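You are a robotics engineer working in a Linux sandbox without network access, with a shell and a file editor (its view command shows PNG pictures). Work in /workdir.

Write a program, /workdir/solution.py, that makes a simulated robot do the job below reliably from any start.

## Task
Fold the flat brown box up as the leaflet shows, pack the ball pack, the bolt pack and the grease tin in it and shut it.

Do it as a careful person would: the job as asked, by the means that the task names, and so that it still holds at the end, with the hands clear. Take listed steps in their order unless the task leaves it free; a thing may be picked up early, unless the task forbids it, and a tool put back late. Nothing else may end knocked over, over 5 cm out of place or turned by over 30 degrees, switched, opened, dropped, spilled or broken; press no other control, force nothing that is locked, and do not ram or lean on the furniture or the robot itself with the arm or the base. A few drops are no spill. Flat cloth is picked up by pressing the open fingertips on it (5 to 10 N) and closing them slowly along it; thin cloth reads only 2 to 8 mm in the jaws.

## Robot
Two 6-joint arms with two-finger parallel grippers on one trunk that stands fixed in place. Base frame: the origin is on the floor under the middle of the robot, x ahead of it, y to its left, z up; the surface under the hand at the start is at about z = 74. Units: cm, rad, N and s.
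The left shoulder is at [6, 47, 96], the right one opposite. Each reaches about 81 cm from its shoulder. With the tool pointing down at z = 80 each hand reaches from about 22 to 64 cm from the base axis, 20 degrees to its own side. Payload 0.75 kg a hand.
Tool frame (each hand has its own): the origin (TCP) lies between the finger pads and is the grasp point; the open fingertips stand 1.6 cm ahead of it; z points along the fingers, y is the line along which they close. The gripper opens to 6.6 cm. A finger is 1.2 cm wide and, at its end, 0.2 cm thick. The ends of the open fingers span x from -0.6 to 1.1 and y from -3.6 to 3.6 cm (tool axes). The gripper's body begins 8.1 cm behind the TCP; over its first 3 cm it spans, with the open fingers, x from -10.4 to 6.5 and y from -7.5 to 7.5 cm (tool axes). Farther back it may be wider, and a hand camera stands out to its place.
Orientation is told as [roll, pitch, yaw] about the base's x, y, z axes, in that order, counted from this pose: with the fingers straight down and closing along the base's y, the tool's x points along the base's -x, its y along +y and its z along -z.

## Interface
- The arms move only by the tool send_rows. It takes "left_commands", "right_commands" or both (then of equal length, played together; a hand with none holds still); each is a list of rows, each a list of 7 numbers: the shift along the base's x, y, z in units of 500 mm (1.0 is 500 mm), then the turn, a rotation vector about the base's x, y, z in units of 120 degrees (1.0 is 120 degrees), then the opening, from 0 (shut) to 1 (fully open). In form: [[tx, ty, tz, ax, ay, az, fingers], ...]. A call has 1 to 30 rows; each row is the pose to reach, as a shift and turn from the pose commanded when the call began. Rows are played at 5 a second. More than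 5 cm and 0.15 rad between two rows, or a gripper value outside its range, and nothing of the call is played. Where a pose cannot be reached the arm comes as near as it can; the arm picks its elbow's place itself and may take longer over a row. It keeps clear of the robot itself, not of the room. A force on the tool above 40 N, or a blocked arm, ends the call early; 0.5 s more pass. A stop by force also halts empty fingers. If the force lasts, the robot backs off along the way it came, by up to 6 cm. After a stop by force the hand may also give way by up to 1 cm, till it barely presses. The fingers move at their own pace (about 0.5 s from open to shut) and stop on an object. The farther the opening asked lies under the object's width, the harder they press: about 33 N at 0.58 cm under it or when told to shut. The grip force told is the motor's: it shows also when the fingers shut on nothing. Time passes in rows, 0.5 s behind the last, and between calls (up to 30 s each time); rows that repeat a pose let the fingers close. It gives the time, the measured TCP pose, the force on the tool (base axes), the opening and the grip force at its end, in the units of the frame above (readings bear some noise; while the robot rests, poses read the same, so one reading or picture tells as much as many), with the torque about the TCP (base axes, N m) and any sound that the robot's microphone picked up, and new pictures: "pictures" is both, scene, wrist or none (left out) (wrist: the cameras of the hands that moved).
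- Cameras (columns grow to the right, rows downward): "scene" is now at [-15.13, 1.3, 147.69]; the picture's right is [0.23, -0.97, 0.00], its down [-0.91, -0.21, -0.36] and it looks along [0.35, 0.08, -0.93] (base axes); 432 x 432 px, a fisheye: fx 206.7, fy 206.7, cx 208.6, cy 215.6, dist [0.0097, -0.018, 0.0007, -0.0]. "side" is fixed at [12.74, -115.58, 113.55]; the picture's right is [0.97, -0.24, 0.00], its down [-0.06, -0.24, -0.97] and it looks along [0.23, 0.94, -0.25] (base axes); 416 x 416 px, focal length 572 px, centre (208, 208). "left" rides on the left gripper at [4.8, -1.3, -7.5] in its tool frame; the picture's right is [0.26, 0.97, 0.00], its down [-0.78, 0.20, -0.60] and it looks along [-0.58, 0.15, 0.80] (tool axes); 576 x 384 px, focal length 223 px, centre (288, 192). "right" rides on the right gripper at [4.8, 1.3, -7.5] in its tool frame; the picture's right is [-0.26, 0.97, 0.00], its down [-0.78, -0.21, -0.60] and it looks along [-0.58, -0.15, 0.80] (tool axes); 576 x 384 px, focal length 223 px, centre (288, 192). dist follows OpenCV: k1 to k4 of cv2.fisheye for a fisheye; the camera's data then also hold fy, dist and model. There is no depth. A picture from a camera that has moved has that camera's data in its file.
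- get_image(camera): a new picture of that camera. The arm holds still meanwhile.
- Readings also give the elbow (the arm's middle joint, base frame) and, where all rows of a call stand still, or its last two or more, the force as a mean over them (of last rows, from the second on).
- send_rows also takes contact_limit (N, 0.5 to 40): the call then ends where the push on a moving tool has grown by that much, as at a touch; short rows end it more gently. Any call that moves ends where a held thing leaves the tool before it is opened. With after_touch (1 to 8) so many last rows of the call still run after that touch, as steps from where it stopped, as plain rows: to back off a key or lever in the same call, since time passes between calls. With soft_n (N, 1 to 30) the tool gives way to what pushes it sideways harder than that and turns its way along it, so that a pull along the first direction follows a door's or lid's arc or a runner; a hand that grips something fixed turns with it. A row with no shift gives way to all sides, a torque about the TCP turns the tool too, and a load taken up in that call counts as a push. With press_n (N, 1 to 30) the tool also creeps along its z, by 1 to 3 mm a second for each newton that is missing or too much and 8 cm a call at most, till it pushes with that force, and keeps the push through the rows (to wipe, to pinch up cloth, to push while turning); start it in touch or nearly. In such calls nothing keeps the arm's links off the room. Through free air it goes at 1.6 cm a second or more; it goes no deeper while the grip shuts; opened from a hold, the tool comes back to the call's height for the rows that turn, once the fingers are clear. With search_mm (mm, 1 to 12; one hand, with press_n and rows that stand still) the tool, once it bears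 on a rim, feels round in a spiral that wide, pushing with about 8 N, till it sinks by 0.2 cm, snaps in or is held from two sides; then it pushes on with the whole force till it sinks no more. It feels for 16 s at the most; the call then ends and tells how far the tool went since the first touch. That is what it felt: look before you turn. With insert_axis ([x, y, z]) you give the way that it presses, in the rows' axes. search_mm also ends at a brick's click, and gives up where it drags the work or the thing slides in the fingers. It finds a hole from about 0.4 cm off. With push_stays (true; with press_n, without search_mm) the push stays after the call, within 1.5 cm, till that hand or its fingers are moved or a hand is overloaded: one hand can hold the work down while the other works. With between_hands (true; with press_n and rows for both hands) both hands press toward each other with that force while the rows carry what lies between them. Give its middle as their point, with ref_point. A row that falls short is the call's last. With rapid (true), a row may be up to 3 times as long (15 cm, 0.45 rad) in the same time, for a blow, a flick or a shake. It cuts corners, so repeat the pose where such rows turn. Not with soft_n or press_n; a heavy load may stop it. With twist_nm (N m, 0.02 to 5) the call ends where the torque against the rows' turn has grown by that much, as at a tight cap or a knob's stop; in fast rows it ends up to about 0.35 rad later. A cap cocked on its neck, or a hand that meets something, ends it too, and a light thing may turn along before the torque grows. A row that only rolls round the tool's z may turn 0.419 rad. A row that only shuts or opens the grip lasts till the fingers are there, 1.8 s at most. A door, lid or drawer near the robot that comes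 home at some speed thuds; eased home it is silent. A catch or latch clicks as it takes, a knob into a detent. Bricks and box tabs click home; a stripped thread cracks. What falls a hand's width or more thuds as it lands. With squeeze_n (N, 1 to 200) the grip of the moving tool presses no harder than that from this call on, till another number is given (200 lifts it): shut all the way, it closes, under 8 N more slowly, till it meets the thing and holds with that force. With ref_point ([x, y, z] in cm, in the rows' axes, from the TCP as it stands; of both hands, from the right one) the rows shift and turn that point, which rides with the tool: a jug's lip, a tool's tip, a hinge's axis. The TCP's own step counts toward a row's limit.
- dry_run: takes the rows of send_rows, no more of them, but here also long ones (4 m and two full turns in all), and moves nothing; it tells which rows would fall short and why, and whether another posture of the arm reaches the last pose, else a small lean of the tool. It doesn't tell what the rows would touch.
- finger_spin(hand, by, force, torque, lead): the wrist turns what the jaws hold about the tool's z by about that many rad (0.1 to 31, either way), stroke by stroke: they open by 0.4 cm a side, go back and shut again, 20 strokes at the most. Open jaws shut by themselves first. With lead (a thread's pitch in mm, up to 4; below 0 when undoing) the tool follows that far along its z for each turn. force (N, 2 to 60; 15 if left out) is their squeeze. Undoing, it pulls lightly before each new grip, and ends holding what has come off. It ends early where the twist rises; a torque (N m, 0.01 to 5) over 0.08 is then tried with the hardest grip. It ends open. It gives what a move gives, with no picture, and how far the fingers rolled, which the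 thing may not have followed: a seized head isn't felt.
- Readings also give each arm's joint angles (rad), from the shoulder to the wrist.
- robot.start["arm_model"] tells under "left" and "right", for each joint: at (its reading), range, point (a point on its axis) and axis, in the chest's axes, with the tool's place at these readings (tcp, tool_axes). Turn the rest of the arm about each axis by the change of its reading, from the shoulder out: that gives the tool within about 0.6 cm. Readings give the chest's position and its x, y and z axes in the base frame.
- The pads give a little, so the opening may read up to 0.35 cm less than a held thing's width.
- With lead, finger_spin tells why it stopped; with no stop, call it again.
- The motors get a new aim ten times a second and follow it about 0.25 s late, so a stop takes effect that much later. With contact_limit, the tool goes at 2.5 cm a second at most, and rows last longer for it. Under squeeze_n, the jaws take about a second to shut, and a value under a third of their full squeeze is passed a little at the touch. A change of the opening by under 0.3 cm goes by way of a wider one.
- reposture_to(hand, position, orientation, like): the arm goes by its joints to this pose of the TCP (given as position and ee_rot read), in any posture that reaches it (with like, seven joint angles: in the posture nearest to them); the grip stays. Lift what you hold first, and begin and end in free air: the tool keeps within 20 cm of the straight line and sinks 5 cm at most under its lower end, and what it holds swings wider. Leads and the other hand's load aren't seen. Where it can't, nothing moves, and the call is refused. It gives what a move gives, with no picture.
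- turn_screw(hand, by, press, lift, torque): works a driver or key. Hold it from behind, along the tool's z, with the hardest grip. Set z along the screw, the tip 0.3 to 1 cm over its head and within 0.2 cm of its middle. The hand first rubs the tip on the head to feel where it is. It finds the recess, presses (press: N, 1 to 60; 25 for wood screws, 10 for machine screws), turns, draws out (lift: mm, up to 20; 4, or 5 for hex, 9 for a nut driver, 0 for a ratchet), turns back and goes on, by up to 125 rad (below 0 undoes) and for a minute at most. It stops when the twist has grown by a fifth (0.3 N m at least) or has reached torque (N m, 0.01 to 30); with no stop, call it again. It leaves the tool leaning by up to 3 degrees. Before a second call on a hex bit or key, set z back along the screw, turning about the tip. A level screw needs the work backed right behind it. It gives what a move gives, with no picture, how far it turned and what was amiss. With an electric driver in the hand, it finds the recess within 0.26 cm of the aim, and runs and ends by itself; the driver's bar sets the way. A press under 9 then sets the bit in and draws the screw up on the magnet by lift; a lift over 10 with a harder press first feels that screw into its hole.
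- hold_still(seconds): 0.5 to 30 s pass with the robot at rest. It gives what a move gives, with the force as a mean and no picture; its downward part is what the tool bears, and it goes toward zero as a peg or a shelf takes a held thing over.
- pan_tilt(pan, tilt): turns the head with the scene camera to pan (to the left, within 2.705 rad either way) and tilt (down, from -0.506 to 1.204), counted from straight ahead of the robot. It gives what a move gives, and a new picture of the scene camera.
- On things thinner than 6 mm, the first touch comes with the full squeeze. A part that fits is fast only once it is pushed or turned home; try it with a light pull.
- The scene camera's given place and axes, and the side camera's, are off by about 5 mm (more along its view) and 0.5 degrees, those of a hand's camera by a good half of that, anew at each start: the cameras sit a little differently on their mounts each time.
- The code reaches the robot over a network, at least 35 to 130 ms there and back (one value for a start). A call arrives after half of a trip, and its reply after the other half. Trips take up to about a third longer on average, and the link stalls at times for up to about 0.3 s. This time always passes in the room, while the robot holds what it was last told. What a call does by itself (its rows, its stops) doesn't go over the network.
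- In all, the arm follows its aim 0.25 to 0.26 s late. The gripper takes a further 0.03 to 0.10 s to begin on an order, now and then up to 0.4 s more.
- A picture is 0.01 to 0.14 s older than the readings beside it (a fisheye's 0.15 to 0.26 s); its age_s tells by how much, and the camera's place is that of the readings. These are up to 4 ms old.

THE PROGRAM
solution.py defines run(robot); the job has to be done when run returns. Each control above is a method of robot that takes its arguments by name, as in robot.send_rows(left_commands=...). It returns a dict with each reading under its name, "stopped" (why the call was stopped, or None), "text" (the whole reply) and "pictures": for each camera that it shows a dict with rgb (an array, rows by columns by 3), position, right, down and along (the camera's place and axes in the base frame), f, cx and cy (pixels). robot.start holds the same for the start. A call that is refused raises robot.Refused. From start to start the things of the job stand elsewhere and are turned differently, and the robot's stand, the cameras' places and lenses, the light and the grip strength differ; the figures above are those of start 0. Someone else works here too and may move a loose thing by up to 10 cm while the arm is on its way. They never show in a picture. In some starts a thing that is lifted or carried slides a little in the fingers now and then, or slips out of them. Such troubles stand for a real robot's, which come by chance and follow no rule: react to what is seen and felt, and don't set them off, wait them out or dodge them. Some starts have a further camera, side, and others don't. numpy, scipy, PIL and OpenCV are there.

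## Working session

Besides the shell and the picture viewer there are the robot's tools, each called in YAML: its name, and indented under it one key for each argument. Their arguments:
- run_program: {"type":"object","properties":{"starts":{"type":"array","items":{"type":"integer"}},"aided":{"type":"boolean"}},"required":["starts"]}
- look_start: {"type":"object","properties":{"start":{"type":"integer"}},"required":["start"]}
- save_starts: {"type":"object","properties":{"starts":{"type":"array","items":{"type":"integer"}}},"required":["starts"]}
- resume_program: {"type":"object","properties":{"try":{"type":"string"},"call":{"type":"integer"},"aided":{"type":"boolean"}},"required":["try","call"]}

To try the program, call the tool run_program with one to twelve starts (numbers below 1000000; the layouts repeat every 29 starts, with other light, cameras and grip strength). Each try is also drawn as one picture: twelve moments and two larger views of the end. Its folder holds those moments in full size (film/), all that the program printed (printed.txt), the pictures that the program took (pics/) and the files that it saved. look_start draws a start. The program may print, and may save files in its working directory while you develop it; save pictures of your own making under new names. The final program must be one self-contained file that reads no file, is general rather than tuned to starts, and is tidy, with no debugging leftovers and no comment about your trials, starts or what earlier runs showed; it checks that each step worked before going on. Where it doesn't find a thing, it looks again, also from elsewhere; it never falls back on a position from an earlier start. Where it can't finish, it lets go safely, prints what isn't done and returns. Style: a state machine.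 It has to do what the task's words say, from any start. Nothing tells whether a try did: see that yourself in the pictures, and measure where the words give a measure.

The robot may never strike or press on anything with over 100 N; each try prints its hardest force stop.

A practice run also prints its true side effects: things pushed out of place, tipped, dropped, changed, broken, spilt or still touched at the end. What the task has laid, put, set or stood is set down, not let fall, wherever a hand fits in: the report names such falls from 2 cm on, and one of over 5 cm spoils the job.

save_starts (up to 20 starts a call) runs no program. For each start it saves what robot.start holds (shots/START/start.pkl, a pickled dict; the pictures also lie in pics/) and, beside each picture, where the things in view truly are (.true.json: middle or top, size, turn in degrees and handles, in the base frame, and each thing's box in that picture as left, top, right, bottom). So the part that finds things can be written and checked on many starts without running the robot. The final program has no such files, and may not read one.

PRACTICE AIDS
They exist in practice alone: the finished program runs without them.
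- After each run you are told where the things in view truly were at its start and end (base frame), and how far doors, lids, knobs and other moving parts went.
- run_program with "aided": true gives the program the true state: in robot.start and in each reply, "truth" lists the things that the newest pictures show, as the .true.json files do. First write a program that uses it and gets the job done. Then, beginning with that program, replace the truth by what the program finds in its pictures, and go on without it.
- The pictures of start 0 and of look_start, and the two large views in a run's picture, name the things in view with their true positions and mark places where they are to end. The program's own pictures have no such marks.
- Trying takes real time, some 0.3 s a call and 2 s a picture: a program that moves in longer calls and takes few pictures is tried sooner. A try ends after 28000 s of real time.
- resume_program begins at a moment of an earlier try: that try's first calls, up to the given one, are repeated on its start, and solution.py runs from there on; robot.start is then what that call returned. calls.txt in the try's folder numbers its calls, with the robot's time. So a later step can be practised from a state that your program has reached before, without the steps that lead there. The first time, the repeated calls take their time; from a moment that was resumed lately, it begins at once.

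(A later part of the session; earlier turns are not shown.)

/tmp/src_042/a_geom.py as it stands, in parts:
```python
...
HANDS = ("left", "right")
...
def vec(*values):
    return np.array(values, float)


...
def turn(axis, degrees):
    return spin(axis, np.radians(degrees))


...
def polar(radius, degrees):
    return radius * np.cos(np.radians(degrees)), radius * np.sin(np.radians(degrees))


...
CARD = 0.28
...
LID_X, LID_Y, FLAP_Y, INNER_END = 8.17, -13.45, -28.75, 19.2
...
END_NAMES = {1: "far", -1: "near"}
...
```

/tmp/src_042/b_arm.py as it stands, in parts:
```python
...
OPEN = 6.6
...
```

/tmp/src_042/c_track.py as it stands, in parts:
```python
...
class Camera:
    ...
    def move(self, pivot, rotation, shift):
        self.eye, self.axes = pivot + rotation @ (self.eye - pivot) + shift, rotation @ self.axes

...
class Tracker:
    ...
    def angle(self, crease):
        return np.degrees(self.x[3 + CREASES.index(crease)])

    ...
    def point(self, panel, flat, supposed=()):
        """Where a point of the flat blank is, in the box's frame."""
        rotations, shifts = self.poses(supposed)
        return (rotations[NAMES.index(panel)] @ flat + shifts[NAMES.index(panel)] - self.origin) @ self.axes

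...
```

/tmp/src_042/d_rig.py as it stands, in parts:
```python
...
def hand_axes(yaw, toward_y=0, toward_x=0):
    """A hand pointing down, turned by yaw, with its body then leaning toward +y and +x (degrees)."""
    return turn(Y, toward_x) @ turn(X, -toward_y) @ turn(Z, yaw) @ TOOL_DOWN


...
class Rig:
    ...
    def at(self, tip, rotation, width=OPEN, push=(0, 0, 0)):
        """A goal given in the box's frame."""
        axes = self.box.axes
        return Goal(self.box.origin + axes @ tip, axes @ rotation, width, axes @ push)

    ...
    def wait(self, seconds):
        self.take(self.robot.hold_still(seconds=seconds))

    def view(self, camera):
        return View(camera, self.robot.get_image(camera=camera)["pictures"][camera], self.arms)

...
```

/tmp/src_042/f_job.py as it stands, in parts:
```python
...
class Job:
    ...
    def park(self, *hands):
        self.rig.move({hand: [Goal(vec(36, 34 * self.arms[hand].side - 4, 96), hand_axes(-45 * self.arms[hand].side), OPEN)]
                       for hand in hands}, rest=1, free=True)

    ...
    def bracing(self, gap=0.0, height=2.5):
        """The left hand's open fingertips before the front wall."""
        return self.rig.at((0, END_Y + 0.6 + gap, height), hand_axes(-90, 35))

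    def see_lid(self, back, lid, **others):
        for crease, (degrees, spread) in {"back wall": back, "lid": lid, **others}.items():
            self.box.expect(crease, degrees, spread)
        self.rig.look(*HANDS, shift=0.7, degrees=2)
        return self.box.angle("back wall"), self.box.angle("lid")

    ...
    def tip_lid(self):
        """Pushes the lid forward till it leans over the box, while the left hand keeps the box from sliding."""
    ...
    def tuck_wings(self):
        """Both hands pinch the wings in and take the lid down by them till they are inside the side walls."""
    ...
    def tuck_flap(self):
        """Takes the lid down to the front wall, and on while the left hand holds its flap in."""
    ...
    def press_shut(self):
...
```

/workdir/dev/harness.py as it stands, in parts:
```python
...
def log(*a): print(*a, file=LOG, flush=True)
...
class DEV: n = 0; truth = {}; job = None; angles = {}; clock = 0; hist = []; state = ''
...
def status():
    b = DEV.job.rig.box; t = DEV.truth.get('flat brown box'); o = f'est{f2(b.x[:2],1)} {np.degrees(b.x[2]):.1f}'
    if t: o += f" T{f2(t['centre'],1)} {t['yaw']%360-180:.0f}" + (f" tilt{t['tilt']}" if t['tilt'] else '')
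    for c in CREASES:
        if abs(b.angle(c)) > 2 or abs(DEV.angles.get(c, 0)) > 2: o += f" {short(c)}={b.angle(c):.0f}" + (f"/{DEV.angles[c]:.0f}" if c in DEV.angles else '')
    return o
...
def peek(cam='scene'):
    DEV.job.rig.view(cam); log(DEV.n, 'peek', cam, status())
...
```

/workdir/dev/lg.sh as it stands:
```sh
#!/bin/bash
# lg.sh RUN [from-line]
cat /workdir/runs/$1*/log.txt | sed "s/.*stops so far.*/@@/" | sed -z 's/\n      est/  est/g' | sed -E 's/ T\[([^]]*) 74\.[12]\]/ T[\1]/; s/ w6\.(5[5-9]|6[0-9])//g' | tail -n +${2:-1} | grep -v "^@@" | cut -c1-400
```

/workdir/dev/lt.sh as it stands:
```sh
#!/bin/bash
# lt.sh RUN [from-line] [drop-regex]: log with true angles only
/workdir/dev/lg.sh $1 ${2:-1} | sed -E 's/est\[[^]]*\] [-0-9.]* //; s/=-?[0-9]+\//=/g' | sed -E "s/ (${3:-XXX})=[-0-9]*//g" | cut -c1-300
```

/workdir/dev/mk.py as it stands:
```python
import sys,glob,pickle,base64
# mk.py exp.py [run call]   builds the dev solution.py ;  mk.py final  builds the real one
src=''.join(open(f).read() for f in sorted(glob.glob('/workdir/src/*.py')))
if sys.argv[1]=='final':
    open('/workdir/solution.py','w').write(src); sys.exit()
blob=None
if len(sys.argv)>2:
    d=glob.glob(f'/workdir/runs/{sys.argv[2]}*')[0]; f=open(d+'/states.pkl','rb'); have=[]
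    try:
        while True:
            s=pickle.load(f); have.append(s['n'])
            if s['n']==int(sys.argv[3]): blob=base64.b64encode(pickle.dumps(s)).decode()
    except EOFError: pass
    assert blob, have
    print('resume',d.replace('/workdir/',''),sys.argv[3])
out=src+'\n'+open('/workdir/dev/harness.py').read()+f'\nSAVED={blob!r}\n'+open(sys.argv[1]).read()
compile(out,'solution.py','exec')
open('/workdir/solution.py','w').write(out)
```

resume_program:
  try: "runs/042_start2"
  call: 377
  aided: true

```text
start 2: the program ran to its end; ended at 710 s after 39 calls; force stops 0; side effects: kit box lid is still touched; kit box right dust is still touched; kit box left dust is still touched; picture: runs/047_start2/film.png
truly, at the start (base frame, cm): flat brown box middle [40.1, -5.7, 74.1], turned -174.0 degrees; ball pack middle [46.1, 25.2, 75.0], turned -84.0 degrees; flat brown box inside top [40.1, -5.9, 74.3], turned -174.0 degrees; bolt pack middle [58.5, 23.0, 75.0], turned -61.0 degrees; grease tin middle [33.4, 19.5, 75.0], turned -3.0 degrees; flat brown box right side middle [28.9, -6.8, 74.1], turned to -0.0 degrees (shut 90.0, open 0.0); flat brown box right front ear middle [27.8, 3.9, 74.1], turned to -0.0 degrees (shut 90.0, open 0.0); flat brown box right back ear middle [29.9, -17.5, 74.1], turned to 0.0 degrees (shut 90.0, open 0.0); flat brown box front wall middle [39.1, 5.1, 74.1], turned to -0.0 degrees (shut 90.0, open 0.0); flat brown box back wall middle [41.2, -16.5, 74.1], turned to -0.0 degrees (shut 90.0, open 0.0); flat brown box wall top middle [38.8, 8.1, 74.1], turned to -0.0 degrees (shut 90.0, open 0.0); flat brown box inner wall middle [38.5, 11.0, 74.1], turned to -0.0 degrees (shut 90.0,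 open 0.0); flat brown box right lid wing middle [32.1, -28.1, 74.1], turned to 0.0 degrees (shut 90.0, open 0.0); flat brown box left side middle [51.4, -4.6, 74.1], turned to -0.0 degrees (shut 90.0, open 0.0); flat brown box lid middle [42.2, -26.7, 74.1], turned to 0.0 degrees (shut 90.0, open 0.0); flat brown box left front ear middle [50.3, 6.1, 74.1], turned to -0.0 degrees (shut 90.0, open 0.0)
truly, at the end (base frame, cm): flat brown box middle [38.1, -4.1, 74.1], turned -177.0 degrees; ball pack middle [34.5, -1.3, 75.3], turned -84.0 degrees; flat brown box inside top [38.1, -4.3, 74.3], turned -177.0 degrees; bolt pack middle [40.6, -0.9, 75.3], turned -86.0 degrees; grease tin middle [37.9, -7.5, 75.3], turned 0.0 degrees; flat brown box left lid wing middle [46.0, -4.2, 82.5], turned to 100.5 degrees (shut 90.0, open 0.0); flat brown box right lid wing middle [30.6, -5.0, 82.6], turned to 107.1 degrees (shut 90.0, open 0.0); flat brown box lid middle [38.2, -6.0, 84.0], turned to 53.5 degrees (shut 90.0, open 0.0); flat brown box right side middle [29.5, -4.5, 76.8], turned to 89.5 degrees (shut 90.0, open 0.0); flat brown box left side middle [46.8, -3.6, 76.8], turned to 90.2 degrees (shut 90.0, open 0.0); flat brown box lid flap middle [37.8, 1.6, 86.8], turned to 84.5 degrees (shut 90.0, open 0.0); flat brown box wall top middle [37.7, 3.8, 79.5], turned to 87.8 degrees (shut 90.0, open 0.0); flat brown box left back ear middle [44.2, -11.6, 76.8], turned to 90.0 degrees (shut 90.0, open 0.0); flat brown box inner wall middle [37.7, 3.4, 76.9], turned to 91.5 degrees (shut 90.0, open 0.0); flat brown box front wall middle [37.7, 4.1, 76.8], turned to 89.5 degrees (shut 90.0, open 0.0); flat brown box back wall middle [38.5, -12.2, 76.8], turned to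 90.5 degrees (shut 90.0, open 0.0)
truly, parts that move: flat brown box right side turns from 90 (shut) to 0 (open) degrees: -0 at the start, -0 to 89.6 on the way, 89.5 at the end; flat brown box right front ear turns from 90 (shut) to 0 (open) degrees: -0 at the start, -0 to -0 on the way, -0 at the end; flat brown box right back ear turns from 90 (shut) to 0 (open) degrees: 0 at the start, 0 to 90 on the way, 89.6 at the end; flat brown box front wall turns from 90 (shut) to 0 (open) degrees: -0 at the start, -0 to 89.5 on the way, 89.5 at the end; flat brown box back wall turns from 90 (shut) to 0 (open) degrees: -0 at the start, -0 to 90.5 on the way, 90.5 at the end; flat brown box wall top turns from 90 (shut) to 0 (open) degrees: -0 at the start, -0 to 88.1 on the way, 87.8 at the end; flat brown box inner wall turns from 90 (shut) to 0 (open) degrees: -0 at the start, -0 to 91.5 on the way, 91.5 at the end; flat brown box right lid wing turns from 90 (shut) to 0 (open) degrees: 0 at the start, 0 to 110.5 on the way, 107.1 at the end
```

```bash
cd /workdir; dev/lt.sh 047 8 "FS|NS|FFE|NFE|FBE|NBE|FW|WT|IW|flap" | cut -c1-200
```

```text
386 see right 1 T[38.2 -4.0] 0 BW=90 lid=37 FWG=58 NWG=56
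387 t=698 |r [7.50 -1.45 12.73] d[-0.05 -0.09 -0.08] e0.3 F[-7 -3 2] |l [-11.42 -0.43 11.95] d[-0.12 -0.12 0.00] e0.2 F[-0 -2 3] w0.03
      [39, 40] T[38.1 -3.9] 1 BW=90 lid=36 FWG=58 NWG=56
390 t=699 |r [7.19 -1.30 12.52] d[0.13 -0.18 -0.09] e0.4 F[-8 -4 2] |l [-10.86 -0.02 11.51] d[-0.24 -0.23 -0.03] e0.4 F[1 -8 -1] w0.03
      [39, 56] T[38.1 -3.9] 1 BW=90 lid=36 FWG=58 NWG=57
393 t=700 |r [6.60 -1.14 12.37] d[0.02 -0.07 -0.21] e0.5 F[-7 -5 1] |l [-9.96 0.22 11.52] d[-0.07 -0.31 0.24] e0.8 F[-0 -8 -1] w0.03
      [39, 70, 2] T[38.1 -3.9] 1 BW=90 lid=36 FWG=72 NWG=71
396 t=702 |r [5.95 -1.07 12.33] d[0.05 -0.04 -0.21] e0.4 F[-6 -6 3] |l [-9.13 0.51 11.35] d[-0.10 -0.20 0.22] e0.9 F[-2 -2 -0] w0.03
      [39, 85, 3] T[38.1 -3.9] 1 BW=90 lid=36 FWG=85 NWG=87
399 t=703 |r [5.51 -1.16 12.53] d[0.23 -0.12 -0.02] e0.3 F[13 3 -2] |l [-8.28 0.71 11.07] d[0.05 -0.00 -0.06] e1.1 F[-6 6 0] w0.03
      [39, 97, 4] T[38.1 -3.9] 1 BW=90 lid=35 FWG=94 NWG=100
402 t=704 |r [4.92 -1.27 12.67] d[0.25 -0.17 0.08] e0.3 F[13 2 -2] |l [-7.25 0.74 11.04] d[0.43 0.11 -0.16] e1.2 F[-7 9 -0] w0.03
      [39, 108, 4] T[38.0 -3.9] 1 BW=90 lid=32 FWG=100 NWG=110
405 t=705 |r [4.91 -1.28 12.68] d[0.24 -0.18 0.09] e0.3 F[13 3 -2] |l [-7.25 0.74 11.05] d[0.43 0.11 -0.15] e1.2 F[-7 8 -0] w0.03
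      [39, 108, 4] T[38.0 -3.9] 1 BW=90 lid=32 FWG=100 NWG=110
408 t=706 |r [4.87 -1.21 12.51] d[0.20 -0.23 0.04] e0.2 F[11 2 4] |l [-7.29 0.83 10.86] d[0.40 0.11 -0.19] e1.2 F[-4 -1 1] w0.03
      [40, 108, 4] T[38.0 -3.9] 1 BW=90 lid=34 FWG=101 NWG=110
411 t=708 |r [5.01 -0.25 11.39] d[0.34 -0.39 0.28] e0.4 F[2 -3 6] |l [-7.38 1.71 9.27] d[0.30 0.14 -0.14] e1.0 F[-4 1 1] w0.03
      [50, 108, 4] T[38.1 -4.0] 2 BW=90 lid=42 FWG=100 NWG=108
414 t=710 |r [5.06 0.57 9.84] d[0.39 -0.42 0.26] e0.3 F[5 -4 6] |l [-7.52 2.27 7.35] d[0.16 0.17 -0.31] e1.0 F[-4 1 1] w0.03
      [60, 108, 4] T[38.1 -4.1] 3 BW=90 lid=53 FWG=100 NWG=107
END 416 t=710 T[38.1 -4.1] 3 BW=90 lid=53 FWG=100 NWG=107
```

```bash
cd /workdir; cat > dev/e23.py <<'E'
def experiment(j):
    rig = j.rig
    rig.view('left'); rig.view('right'); rig.view('scene'); log(status())
    for k, t in DEV.truth.items(): log(k, t)
E
python3 dev/mk.py dev/e23.py 041_start6 410; grep -c STOP runs/041_start6/log.txt; grep STOP runs/041_start6/log.txt | cut -c1-100
```

```text
resume runs/041_start6 410
6
424 STOP a hand fell short
429 STOP a hand fell short
433 STOP a hand fell short
438 STOP a hand fell short
442 STOP a hand fell short
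451 STOP a hand fell short
```

resume_program:
  try: "runs/041_start6"
  call: 410
  aided: true

```text
start 6: the program ran to its end; ended at 732 s after 3 calls; force stops 0; side effects: none; picture: runs/048_start6/film.png
truly, at the start (base frame, cm): flat brown box middle [32.9, -7.3, 74.1], turned -162.0 degrees; ball pack middle [29.6, 22.8, 75.0], turned -41.0 degrees; flat brown box inside top [32.9, -7.4, 74.3], turned -162.0 degrees; bolt pack middle [44.5, 32.7, 75.0], turned -11.0 degrees; grease tin middle [44.0, 19.3, 75.0], turned 49.0 degrees; flat brown box front wall middle [29.5, 3.0, 74.1], turned to -0.0 degrees (shut 90.0, open 0.0); flat brown box left side middle [43.6, -3.7, 74.1], turned to -0.0 degrees (shut 90.0, open 0.0); flat brown box wall top middle [28.5, 5.9, 74.1], turned to -0.0 degrees (shut 90.0, open 0.0); flat brown box left front ear middle [40.2, 6.5, 74.1], turned to -0.0 degrees (shut 90.0, open 0.0); flat brown box inner wall middle [27.6, 8.6, 74.1], turned to -0.0 degrees (shut 90.0, open 0.0); flat brown box back wall middle [36.3, -17.5, 74.1], turned to -0.0 degrees (shut 90.0, open 0.0); flat brown box right side middle [22.1, -10.8, 74.1], turned to -0.0 degrees (shut 90.0, open 0.0); flat brown box left back ear middle [47.0, -13.9, 74.1], turned to 0.0 degrees (shut 90.0, open 0.0); flat brown box right back ear middle [25.5, -21.0, 74.1], turned to 0.0 degrees (shut 90.0, open 0.0); leaflet middle [64.7, -12.1, 87.3], turned -89.0 degrees; flat brown box lid middle [39.5, -27.3, 74.1], turned to 0.0 degrees (shut 90.0, open 0.0)
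truly, at the end (base frame, cm): flat brown box middle [37.5, -4.4, 74.1], turned -180.0 degrees; ball pack middle [33.8, 0.0, 75.3], turned -91.0 degrees; flat brown box inside top [37.5, -4.6, 74.3], turned -180.0 degrees; bolt pack middle [40.2, -0.5, 75.3], turned -90.0 degrees; grease tin middle [37.7, -6.2, 75.3], turned 50.0 degrees; flat brown box right side middle [28.9, -4.5, 76.8], turned to 89.2 degrees (shut 90.0, open 0.0); flat brown box left back ear middle [43.3, -12.5, 76.8], turned to 85.2 degrees (shut 90.0, open 0.0); flat brown box left side middle [46.2, -4.4, 76.8], turned to 90.0 degrees (shut 90.0, open 0.0); flat brown box wall top middle [37.5, 3.4, 79.5], turned to 90.2 degrees (shut 90.0, open 0.0); flat brown box right back ear middle [31.8, -12.6, 76.8], turned to 83.8 degrees (shut 90.0, open 0.0); flat brown box inner wall middle [37.5, 3.0, 76.8], turned to 89.0 degrees (shut 90.0, open 0.0); flat brown box front wall middle [37.5, 3.7, 76.8], turned to 89.5 degrees (shut 90.0, open 0.0); flat brown box left front ear middle [43.2, 3.4, 76.8], turned to 89.6 degrees (shut 90.0, open 0.0); flat brown box back wall middle [37.6, -15.3, 74.1], turned to -0.0 degrees (shut 90.0, open 0.0); flat brown box left lid wing middle [47.0, -25.9, 75.9], turned to 57.2 degrees (shut 90.0, open 0.0); leaflet middle [64.8, -12.1, 87.3], turned -89.0 degrees
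truly, parts that move: flat brown box front wall turns from 90 (shut) to 0 (open) degrees: -0 at the start, -0.1 to 90.5 on the way, 89.5 at the end; flat brown box left side turns from 90 (shut) to 0 (open) degrees: -0 at the start, -0 to 158.4 on the way, 90 at the end; flat brown box wall top turns from 90 (shut) to 0 (open) degrees: -0 at the start, -0.2 to 97.5 on the way, 90.2 at the end; flat brown box left front ear turns from 90 (shut) to 0 (open) degrees: -0 at the start, -69.9 to 145.4 on the way, 89.6 at the end; flat brown box inner wall turns from 90 (shut) to 0 (open) degrees: -0 at the start, -0 to 110 on the way, 89 at the end; flat brown box back wall turns from 90 (shut) to 0 (open) degrees: -0 at the start, -0.8 to 0.2 on the way, -0 at the end; flat brown box right side turns from 90 (shut) to 0 (open) degrees: -0 at the start, -0 to 152.1 on the way, 89.2 at the end; flat brown box left back ear turns from 90 (shut) to 0 (open) degrees: 0 at the start, -66.4 to 146.3 on the way, 85.2 at the end
```

```bash
cd /workdir; head -1 runs/048*/log.txt; python3 dev/ov.py 048 2 700 $(ls runs/048*/pics | grep .png | tail -3 | sed 's/.png//')
```

```text
est[37.6 -4.1] 1.0 T[37.5 -4.4 74.1] 0 FS=91/90 NS=89/89 FFE=90/90 NFE=90/90 FBE=86/85 NBE=85/84 FW=90/90 WT=89/90 IW=90/89 BW=90/-0 lid=27/23 FWG=57/57 NWG=54/55 flap=86/84
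```

View /workdir/v/o.png

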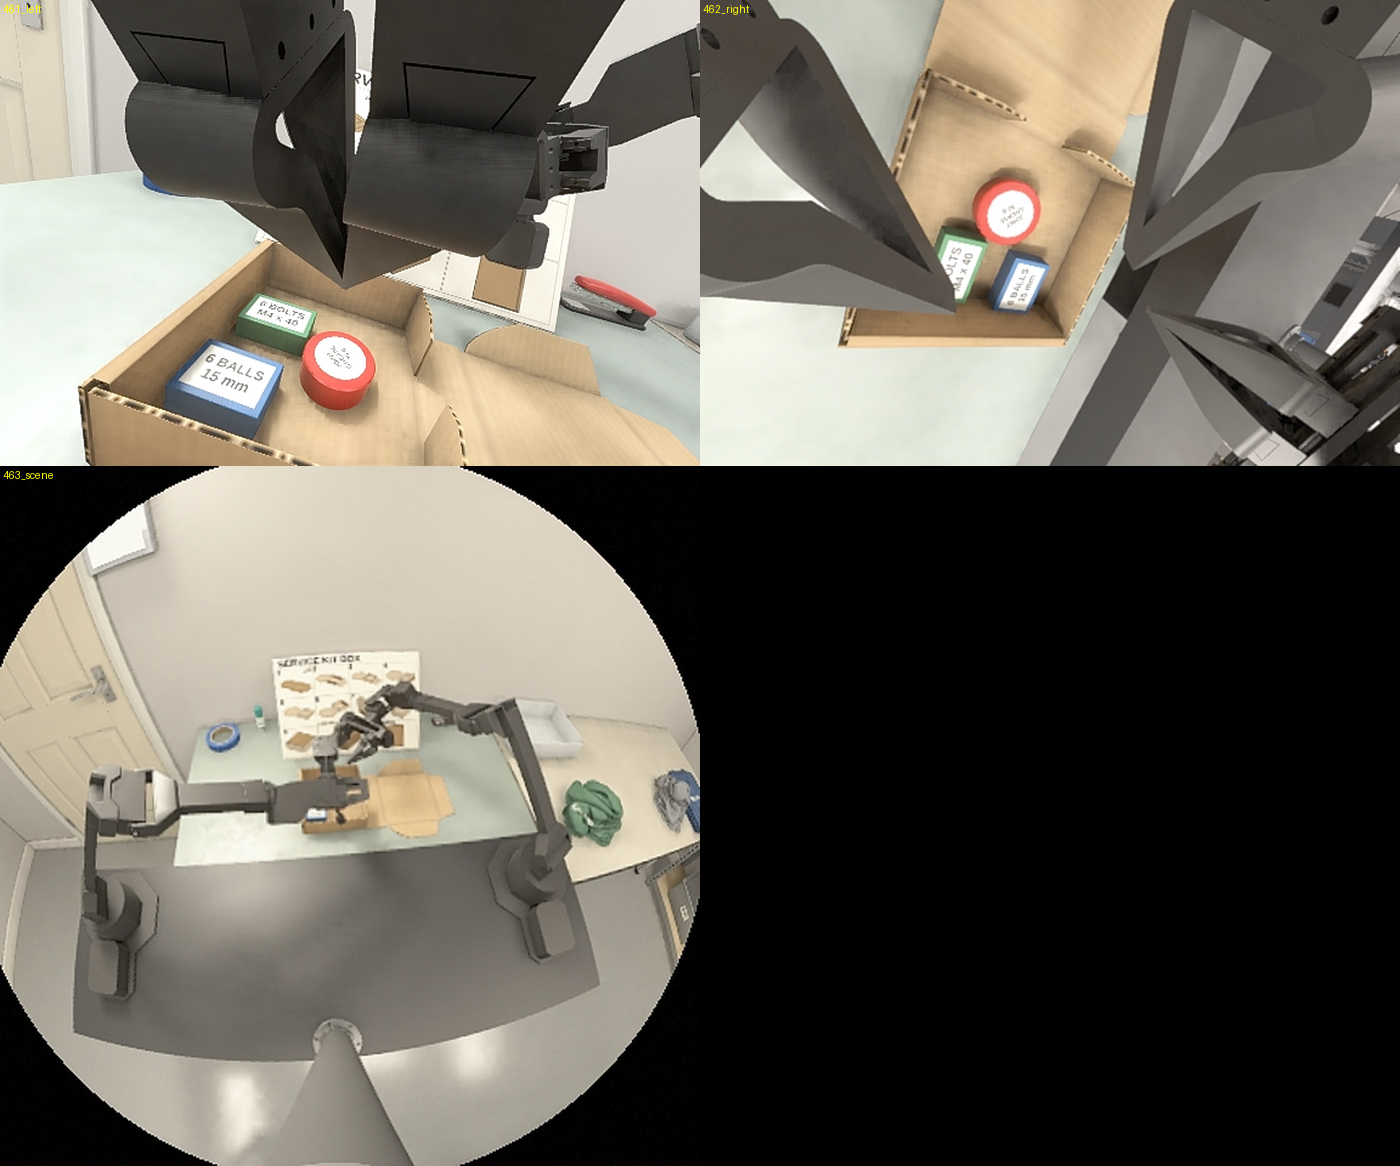

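```bash
cd /workdir
cat > dev/e22.py <<'E'
def experiment(j):
    rig, box, self = j.rig, j.box, j
    def on_wing(s, lid, fold, depth):
        wing = END_NAMES[s] + " wing"
        return box.point(wing, vec(s * (LID_X + depth), LID_Y - 10, -CARD / 2), {"lid": lid, wing: fold})
    def spanning(lid, fold, push=0):
        drop = polar(3.1, fold)[1] + 0.35 + min(push, 4) / 7
        tilt = turn(vec(0, *polar(1, 90 - lid)), np.degrees(np.arcsin(drop / OPEN)))
        return rig.at(on_wing(1, lid, fold, 3.1) - OPEN / 2 * tilt @ X, tilt @ hand_axes(-90, -60), OPEN, -push * X)
    def poking(lid, fold, push=0, away=0):
        return rig.at(on_wing(-1, lid, fold, 3.4) + vec(-0.43 - 0.6 * away, 0, away), hand_axes(0, 10, -34), 0, push * X)
    def pinch(*stages):
        for stage in stages:
            rig.move({"right": [spanning(*stage)], "left": [poking(*stage)]}, step=0.5)
        rig.view('left'); rig.view('right'); log('     ', [round(float(s)) for s in stage], status())
    self.place_box = lambda: None
    self.tip_lid()
    around = [self.bracing(3, 9), rig.at((-12, 14, 16), hand_axes(-45, 8, -3), 0)]
    rig.move({"left": around + [poking(box.angle("lid"), 40, 0, away) for away in (4, 1.5)]}, rest=1, free=True)
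    start = lid = self.see_lid((90, 2), (box.angle("lid"), 4))[1]
    pinch((start, 40), (start, 56), (start, 70, 2), (lid, 85, 3), (lid, 108, 4))
    pinch((lid, 120, 7), (lid, 125, 9)); rig.wait(12); pinch((lid, 125, 9))
    pinch((lid, 108, 4), (lid, 85, 0), (lid, 60, 0)); rig.wait(3); pinch((lid, 50, 0))
    rig.move({"left": [poking(lid, 40, 0, 4)] + around[::-1]}, rest=1, free=True)
    self.tuck_wings(); self.tuck_flap(); self.press_shut(); self.park(*HANDS)
    for _ in range(3): rig.wait(20); peek('scene')
E
python3 dev/mk.py dev/e22.py 042_start2 377
```

```text
resume runs/042_start2 377
```

resume_program:
  try: "runs/042_start2"
  call: 377
  aided: true

```text
start 2: the program ran to its end; ended at 676 s after 1 calls; force stops 0; side effects: none; picture: runs/049_start2/film.png
truly, at the start (base frame, cm): flat brown box middle [40.1, -5.7, 74.1], turned -174.0 degrees; ball pack middle [46.1, 25.2, 75.0], turned -84.0 degrees; flat brown box inside top [40.1, -5.9, 74.3], turned -174.0 degrees; bolt pack middle [58.5, 23.0, 75.0], turned -61.0 degrees; grease tin middle [33.4, 19.5, 75.0], turned -3.0 degrees; flat brown box right side middle [28.9, -6.8, 74.1], turned to -0.0 degrees (shut 90.0, open 0.0); flat brown box right front ear middle [27.8, 3.9, 74.1], turned to -0.0 degrees (shut 90.0, open 0.0); flat brown box right back ear middle [29.9, -17.5, 74.1], turned to 0.0 degrees (shut 90.0, open 0.0); flat brown box front wall middle [39.1, 5.1, 74.1], turned to -0.0 degrees (shut 90.0, open 0.0); flat brown box back wall middle [41.2, -16.5, 74.1], turned to -0.0 degrees (shut 90.0, open 0.0); flat brown box wall top middle [38.8, 8.1, 74.1], turned to -0.0 degrees (shut 90.0, open 0.0); flat brown box inner wall middle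 [38.5, 11.0, 74.1], turned to -0.0 degrees (shut 90.0, open 0.0); flat brown box right lid wing middle [32.1, -28.1, 74.1], turned to 0.0 degrees (shut 90.0, open 0.0); flat brown box left side middle [51.4, -4.6, 74.1], turned to -0.0 degrees (shut 90.0, open 0.0); flat brown box lid middle [42.2, -26.7, 74.1], turned to 0.0 degrees (shut 90.0, open 0.0); flat brown box left front ear middle [50.3, 6.1, 74.1], turned to -0.0 degrees (shut 90.0, open 0.0)
truly, at the end (base frame, cm): flat brown box middle [38.2, -3.9, 74.1], turned 180.0 degrees; ball pack middle [34.6, -1.0, 75.3], turned -87.0 degrees; flat brown box inside top [38.2, -4.1, 74.3], turned 180.0 degrees; bolt pack middle [40.8, -1.0, 75.3], turned -89.0 degrees; grease tin middle [37.8, -7.3, 75.3], turned -3.0 degrees; flat brown box front wall middle [38.2, 4.2, 76.8], turned to 89.5 degrees (shut 90.0, open 0.0); flat brown box wall top middle [38.2, 3.9, 79.5], turned to 88.1 degrees (shut 90.0, open 0.0); flat brown box inner wall middle [38.2, 3.5, 76.9], turned to 91.1 degrees (shut 90.0, open 0.0); flat brown box lid flap middle [38.0, -26.8, 89.1], turned to 84.5 degrees (shut 90.0, open 0.0); flat brown box lid middle [38.1, -22.1, 82.4], turned to -0.3 degrees (shut 90.0, open 0.0); flat brown box right side middle [29.5, -3.9, 76.8], turned to 89.6 degrees (shut 90.0, open 0.0); flat brown box left side middle [46.8, -4.0, 76.8], turned to 90.2 degrees (shut 90.0, open 0.0); flat brown box left lid wing middle [47.4, -21.3, 84.0], turned to 57.6 degrees (shut 90.0, open 0.0); flat brown box right lid wing middle [28.7, -21.2, 83.9], turned to 56.5 degrees (shut 90.0, open 0.0); flat brown box right back ear middle [32.4, -11.9, 76.8], turned to 85.8 degrees (shut 90.0, open 0.0); flat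 brown box left back ear middle [43.8, -12.0, 76.8], turned to 86.6 degrees (shut 90.0, open 0.0)
truly, parts that move: flat brown box right side turns from 90 (shut) to 0 (open) degrees: -0 at the start, -0 to 89.6 on the way, 89.6 at the end; flat brown box right front ear turns from 90 (shut) to 0 (open) degrees: -0 at the start, -0 to -0 on the way, -0 at the end; flat brown box right back ear turns from 90 (shut) to 0 (open) degrees: 0 at the start, 0 to 85.8 on the way, 85.8 at the end; flat brown box front wall turns from 90 (shut) to 0 (open) degrees: -0 at the start, -0 to 89.5 on the way, 89.5 at the end; flat brown box back wall turns from 90 (shut) to 0 (open) degrees: -0 at the start, -0 to -0 on the way, -0 at the end; flat brown box wall top turns from 90 (shut) to 0 (open) degrees: -0 at the start, -0 to 88.1 on the way, 88.1 at the end; flat brown box inner wall turns from 90 (shut) to 0 (open) degrees: -0 at the start, -0 to 91.1 on the way, 91.1 at the end; flat brown box right lid wing turns from 90 (shut) to 0 (open) degrees: 0 at the start, 0 to 56.5 on the way, 56.5 at the end
```

```bash
cd /workdir; dev/lt.sh 049 8 "FS|NS|FFE|NFE|FBE|NBE|FW|WT|IW" | grep -v "^[0-9]* t=" | cut -c1-200
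```

```text
    ~~~~~~~~~~~~^^
  File "solution.py", line 1327, in tip_lid
    rig.move({"left": [self.bracing(3, 9), self.bracing(2)]}, rest=1, free=True)
    ~~~~~~~~^^^^^^^^^^^^^^^^^^^^^^^^^^^^^^^^^^^^^^^^^^^^^^^^^^^^^^^^^^^^^^^^^^^^
  File "solution.py", line 1543, in move
    log(o); mark()
            ~~~~^^
  File "solution.py", line 1513, in mark
    if DEV.job is not None: PENDING[DEV.n] = pickle.loads(pickle.dumps(state()))
                                                          ~~~~~~~~~~~~^^^^^^^^^
AttributeError: Can't get local object 'experiment.<locals>.<lambda>'

END 378 t=676 T[38.2 -3.9] 0 BW=40 lid=-0 FWG=58 NWG=56 flap=84
```

```bash
cd /workdir && ls && ls src dev && wc -l src/*
```

```text
dev
pics
runs
sheet.py
shots
solution.py
src
start0
tools.py
v
dev:
base.py
box.py
clear.py
e1.py
e10.py
e11.py
e12.py
e13.py
e14.py
e15.py
e16.py
e17.py
e18.py
e19.py
e2.py
e20.py
e21.py
e22.py
e23.py
e3.py
e4.py
e5.py
e6.py
e7.py
e8.py
e9.py
fake.py
flatfit.py
full.py
harness.py
hid.py
itemeval.py
items_sheet.py
itemset.py
kin.py
lagfit.py
lg.sh
lt.sh
mk.py
ov.py
pic.py
pry.py
sm.sh
t1.py
t2.py

src:
a_geom.py
b_arm.py
c_track.py
d_rig.py
e_items.py
f_job.py
g_run.py
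  149 src/a_geom.py
  141 src/b_arm.py
  318 src/c_track.py
  108 src/d_rig.py
   82 src/e_items.py
  612 src/f_job.py
   56 src/g_run.py
 1466 total
```

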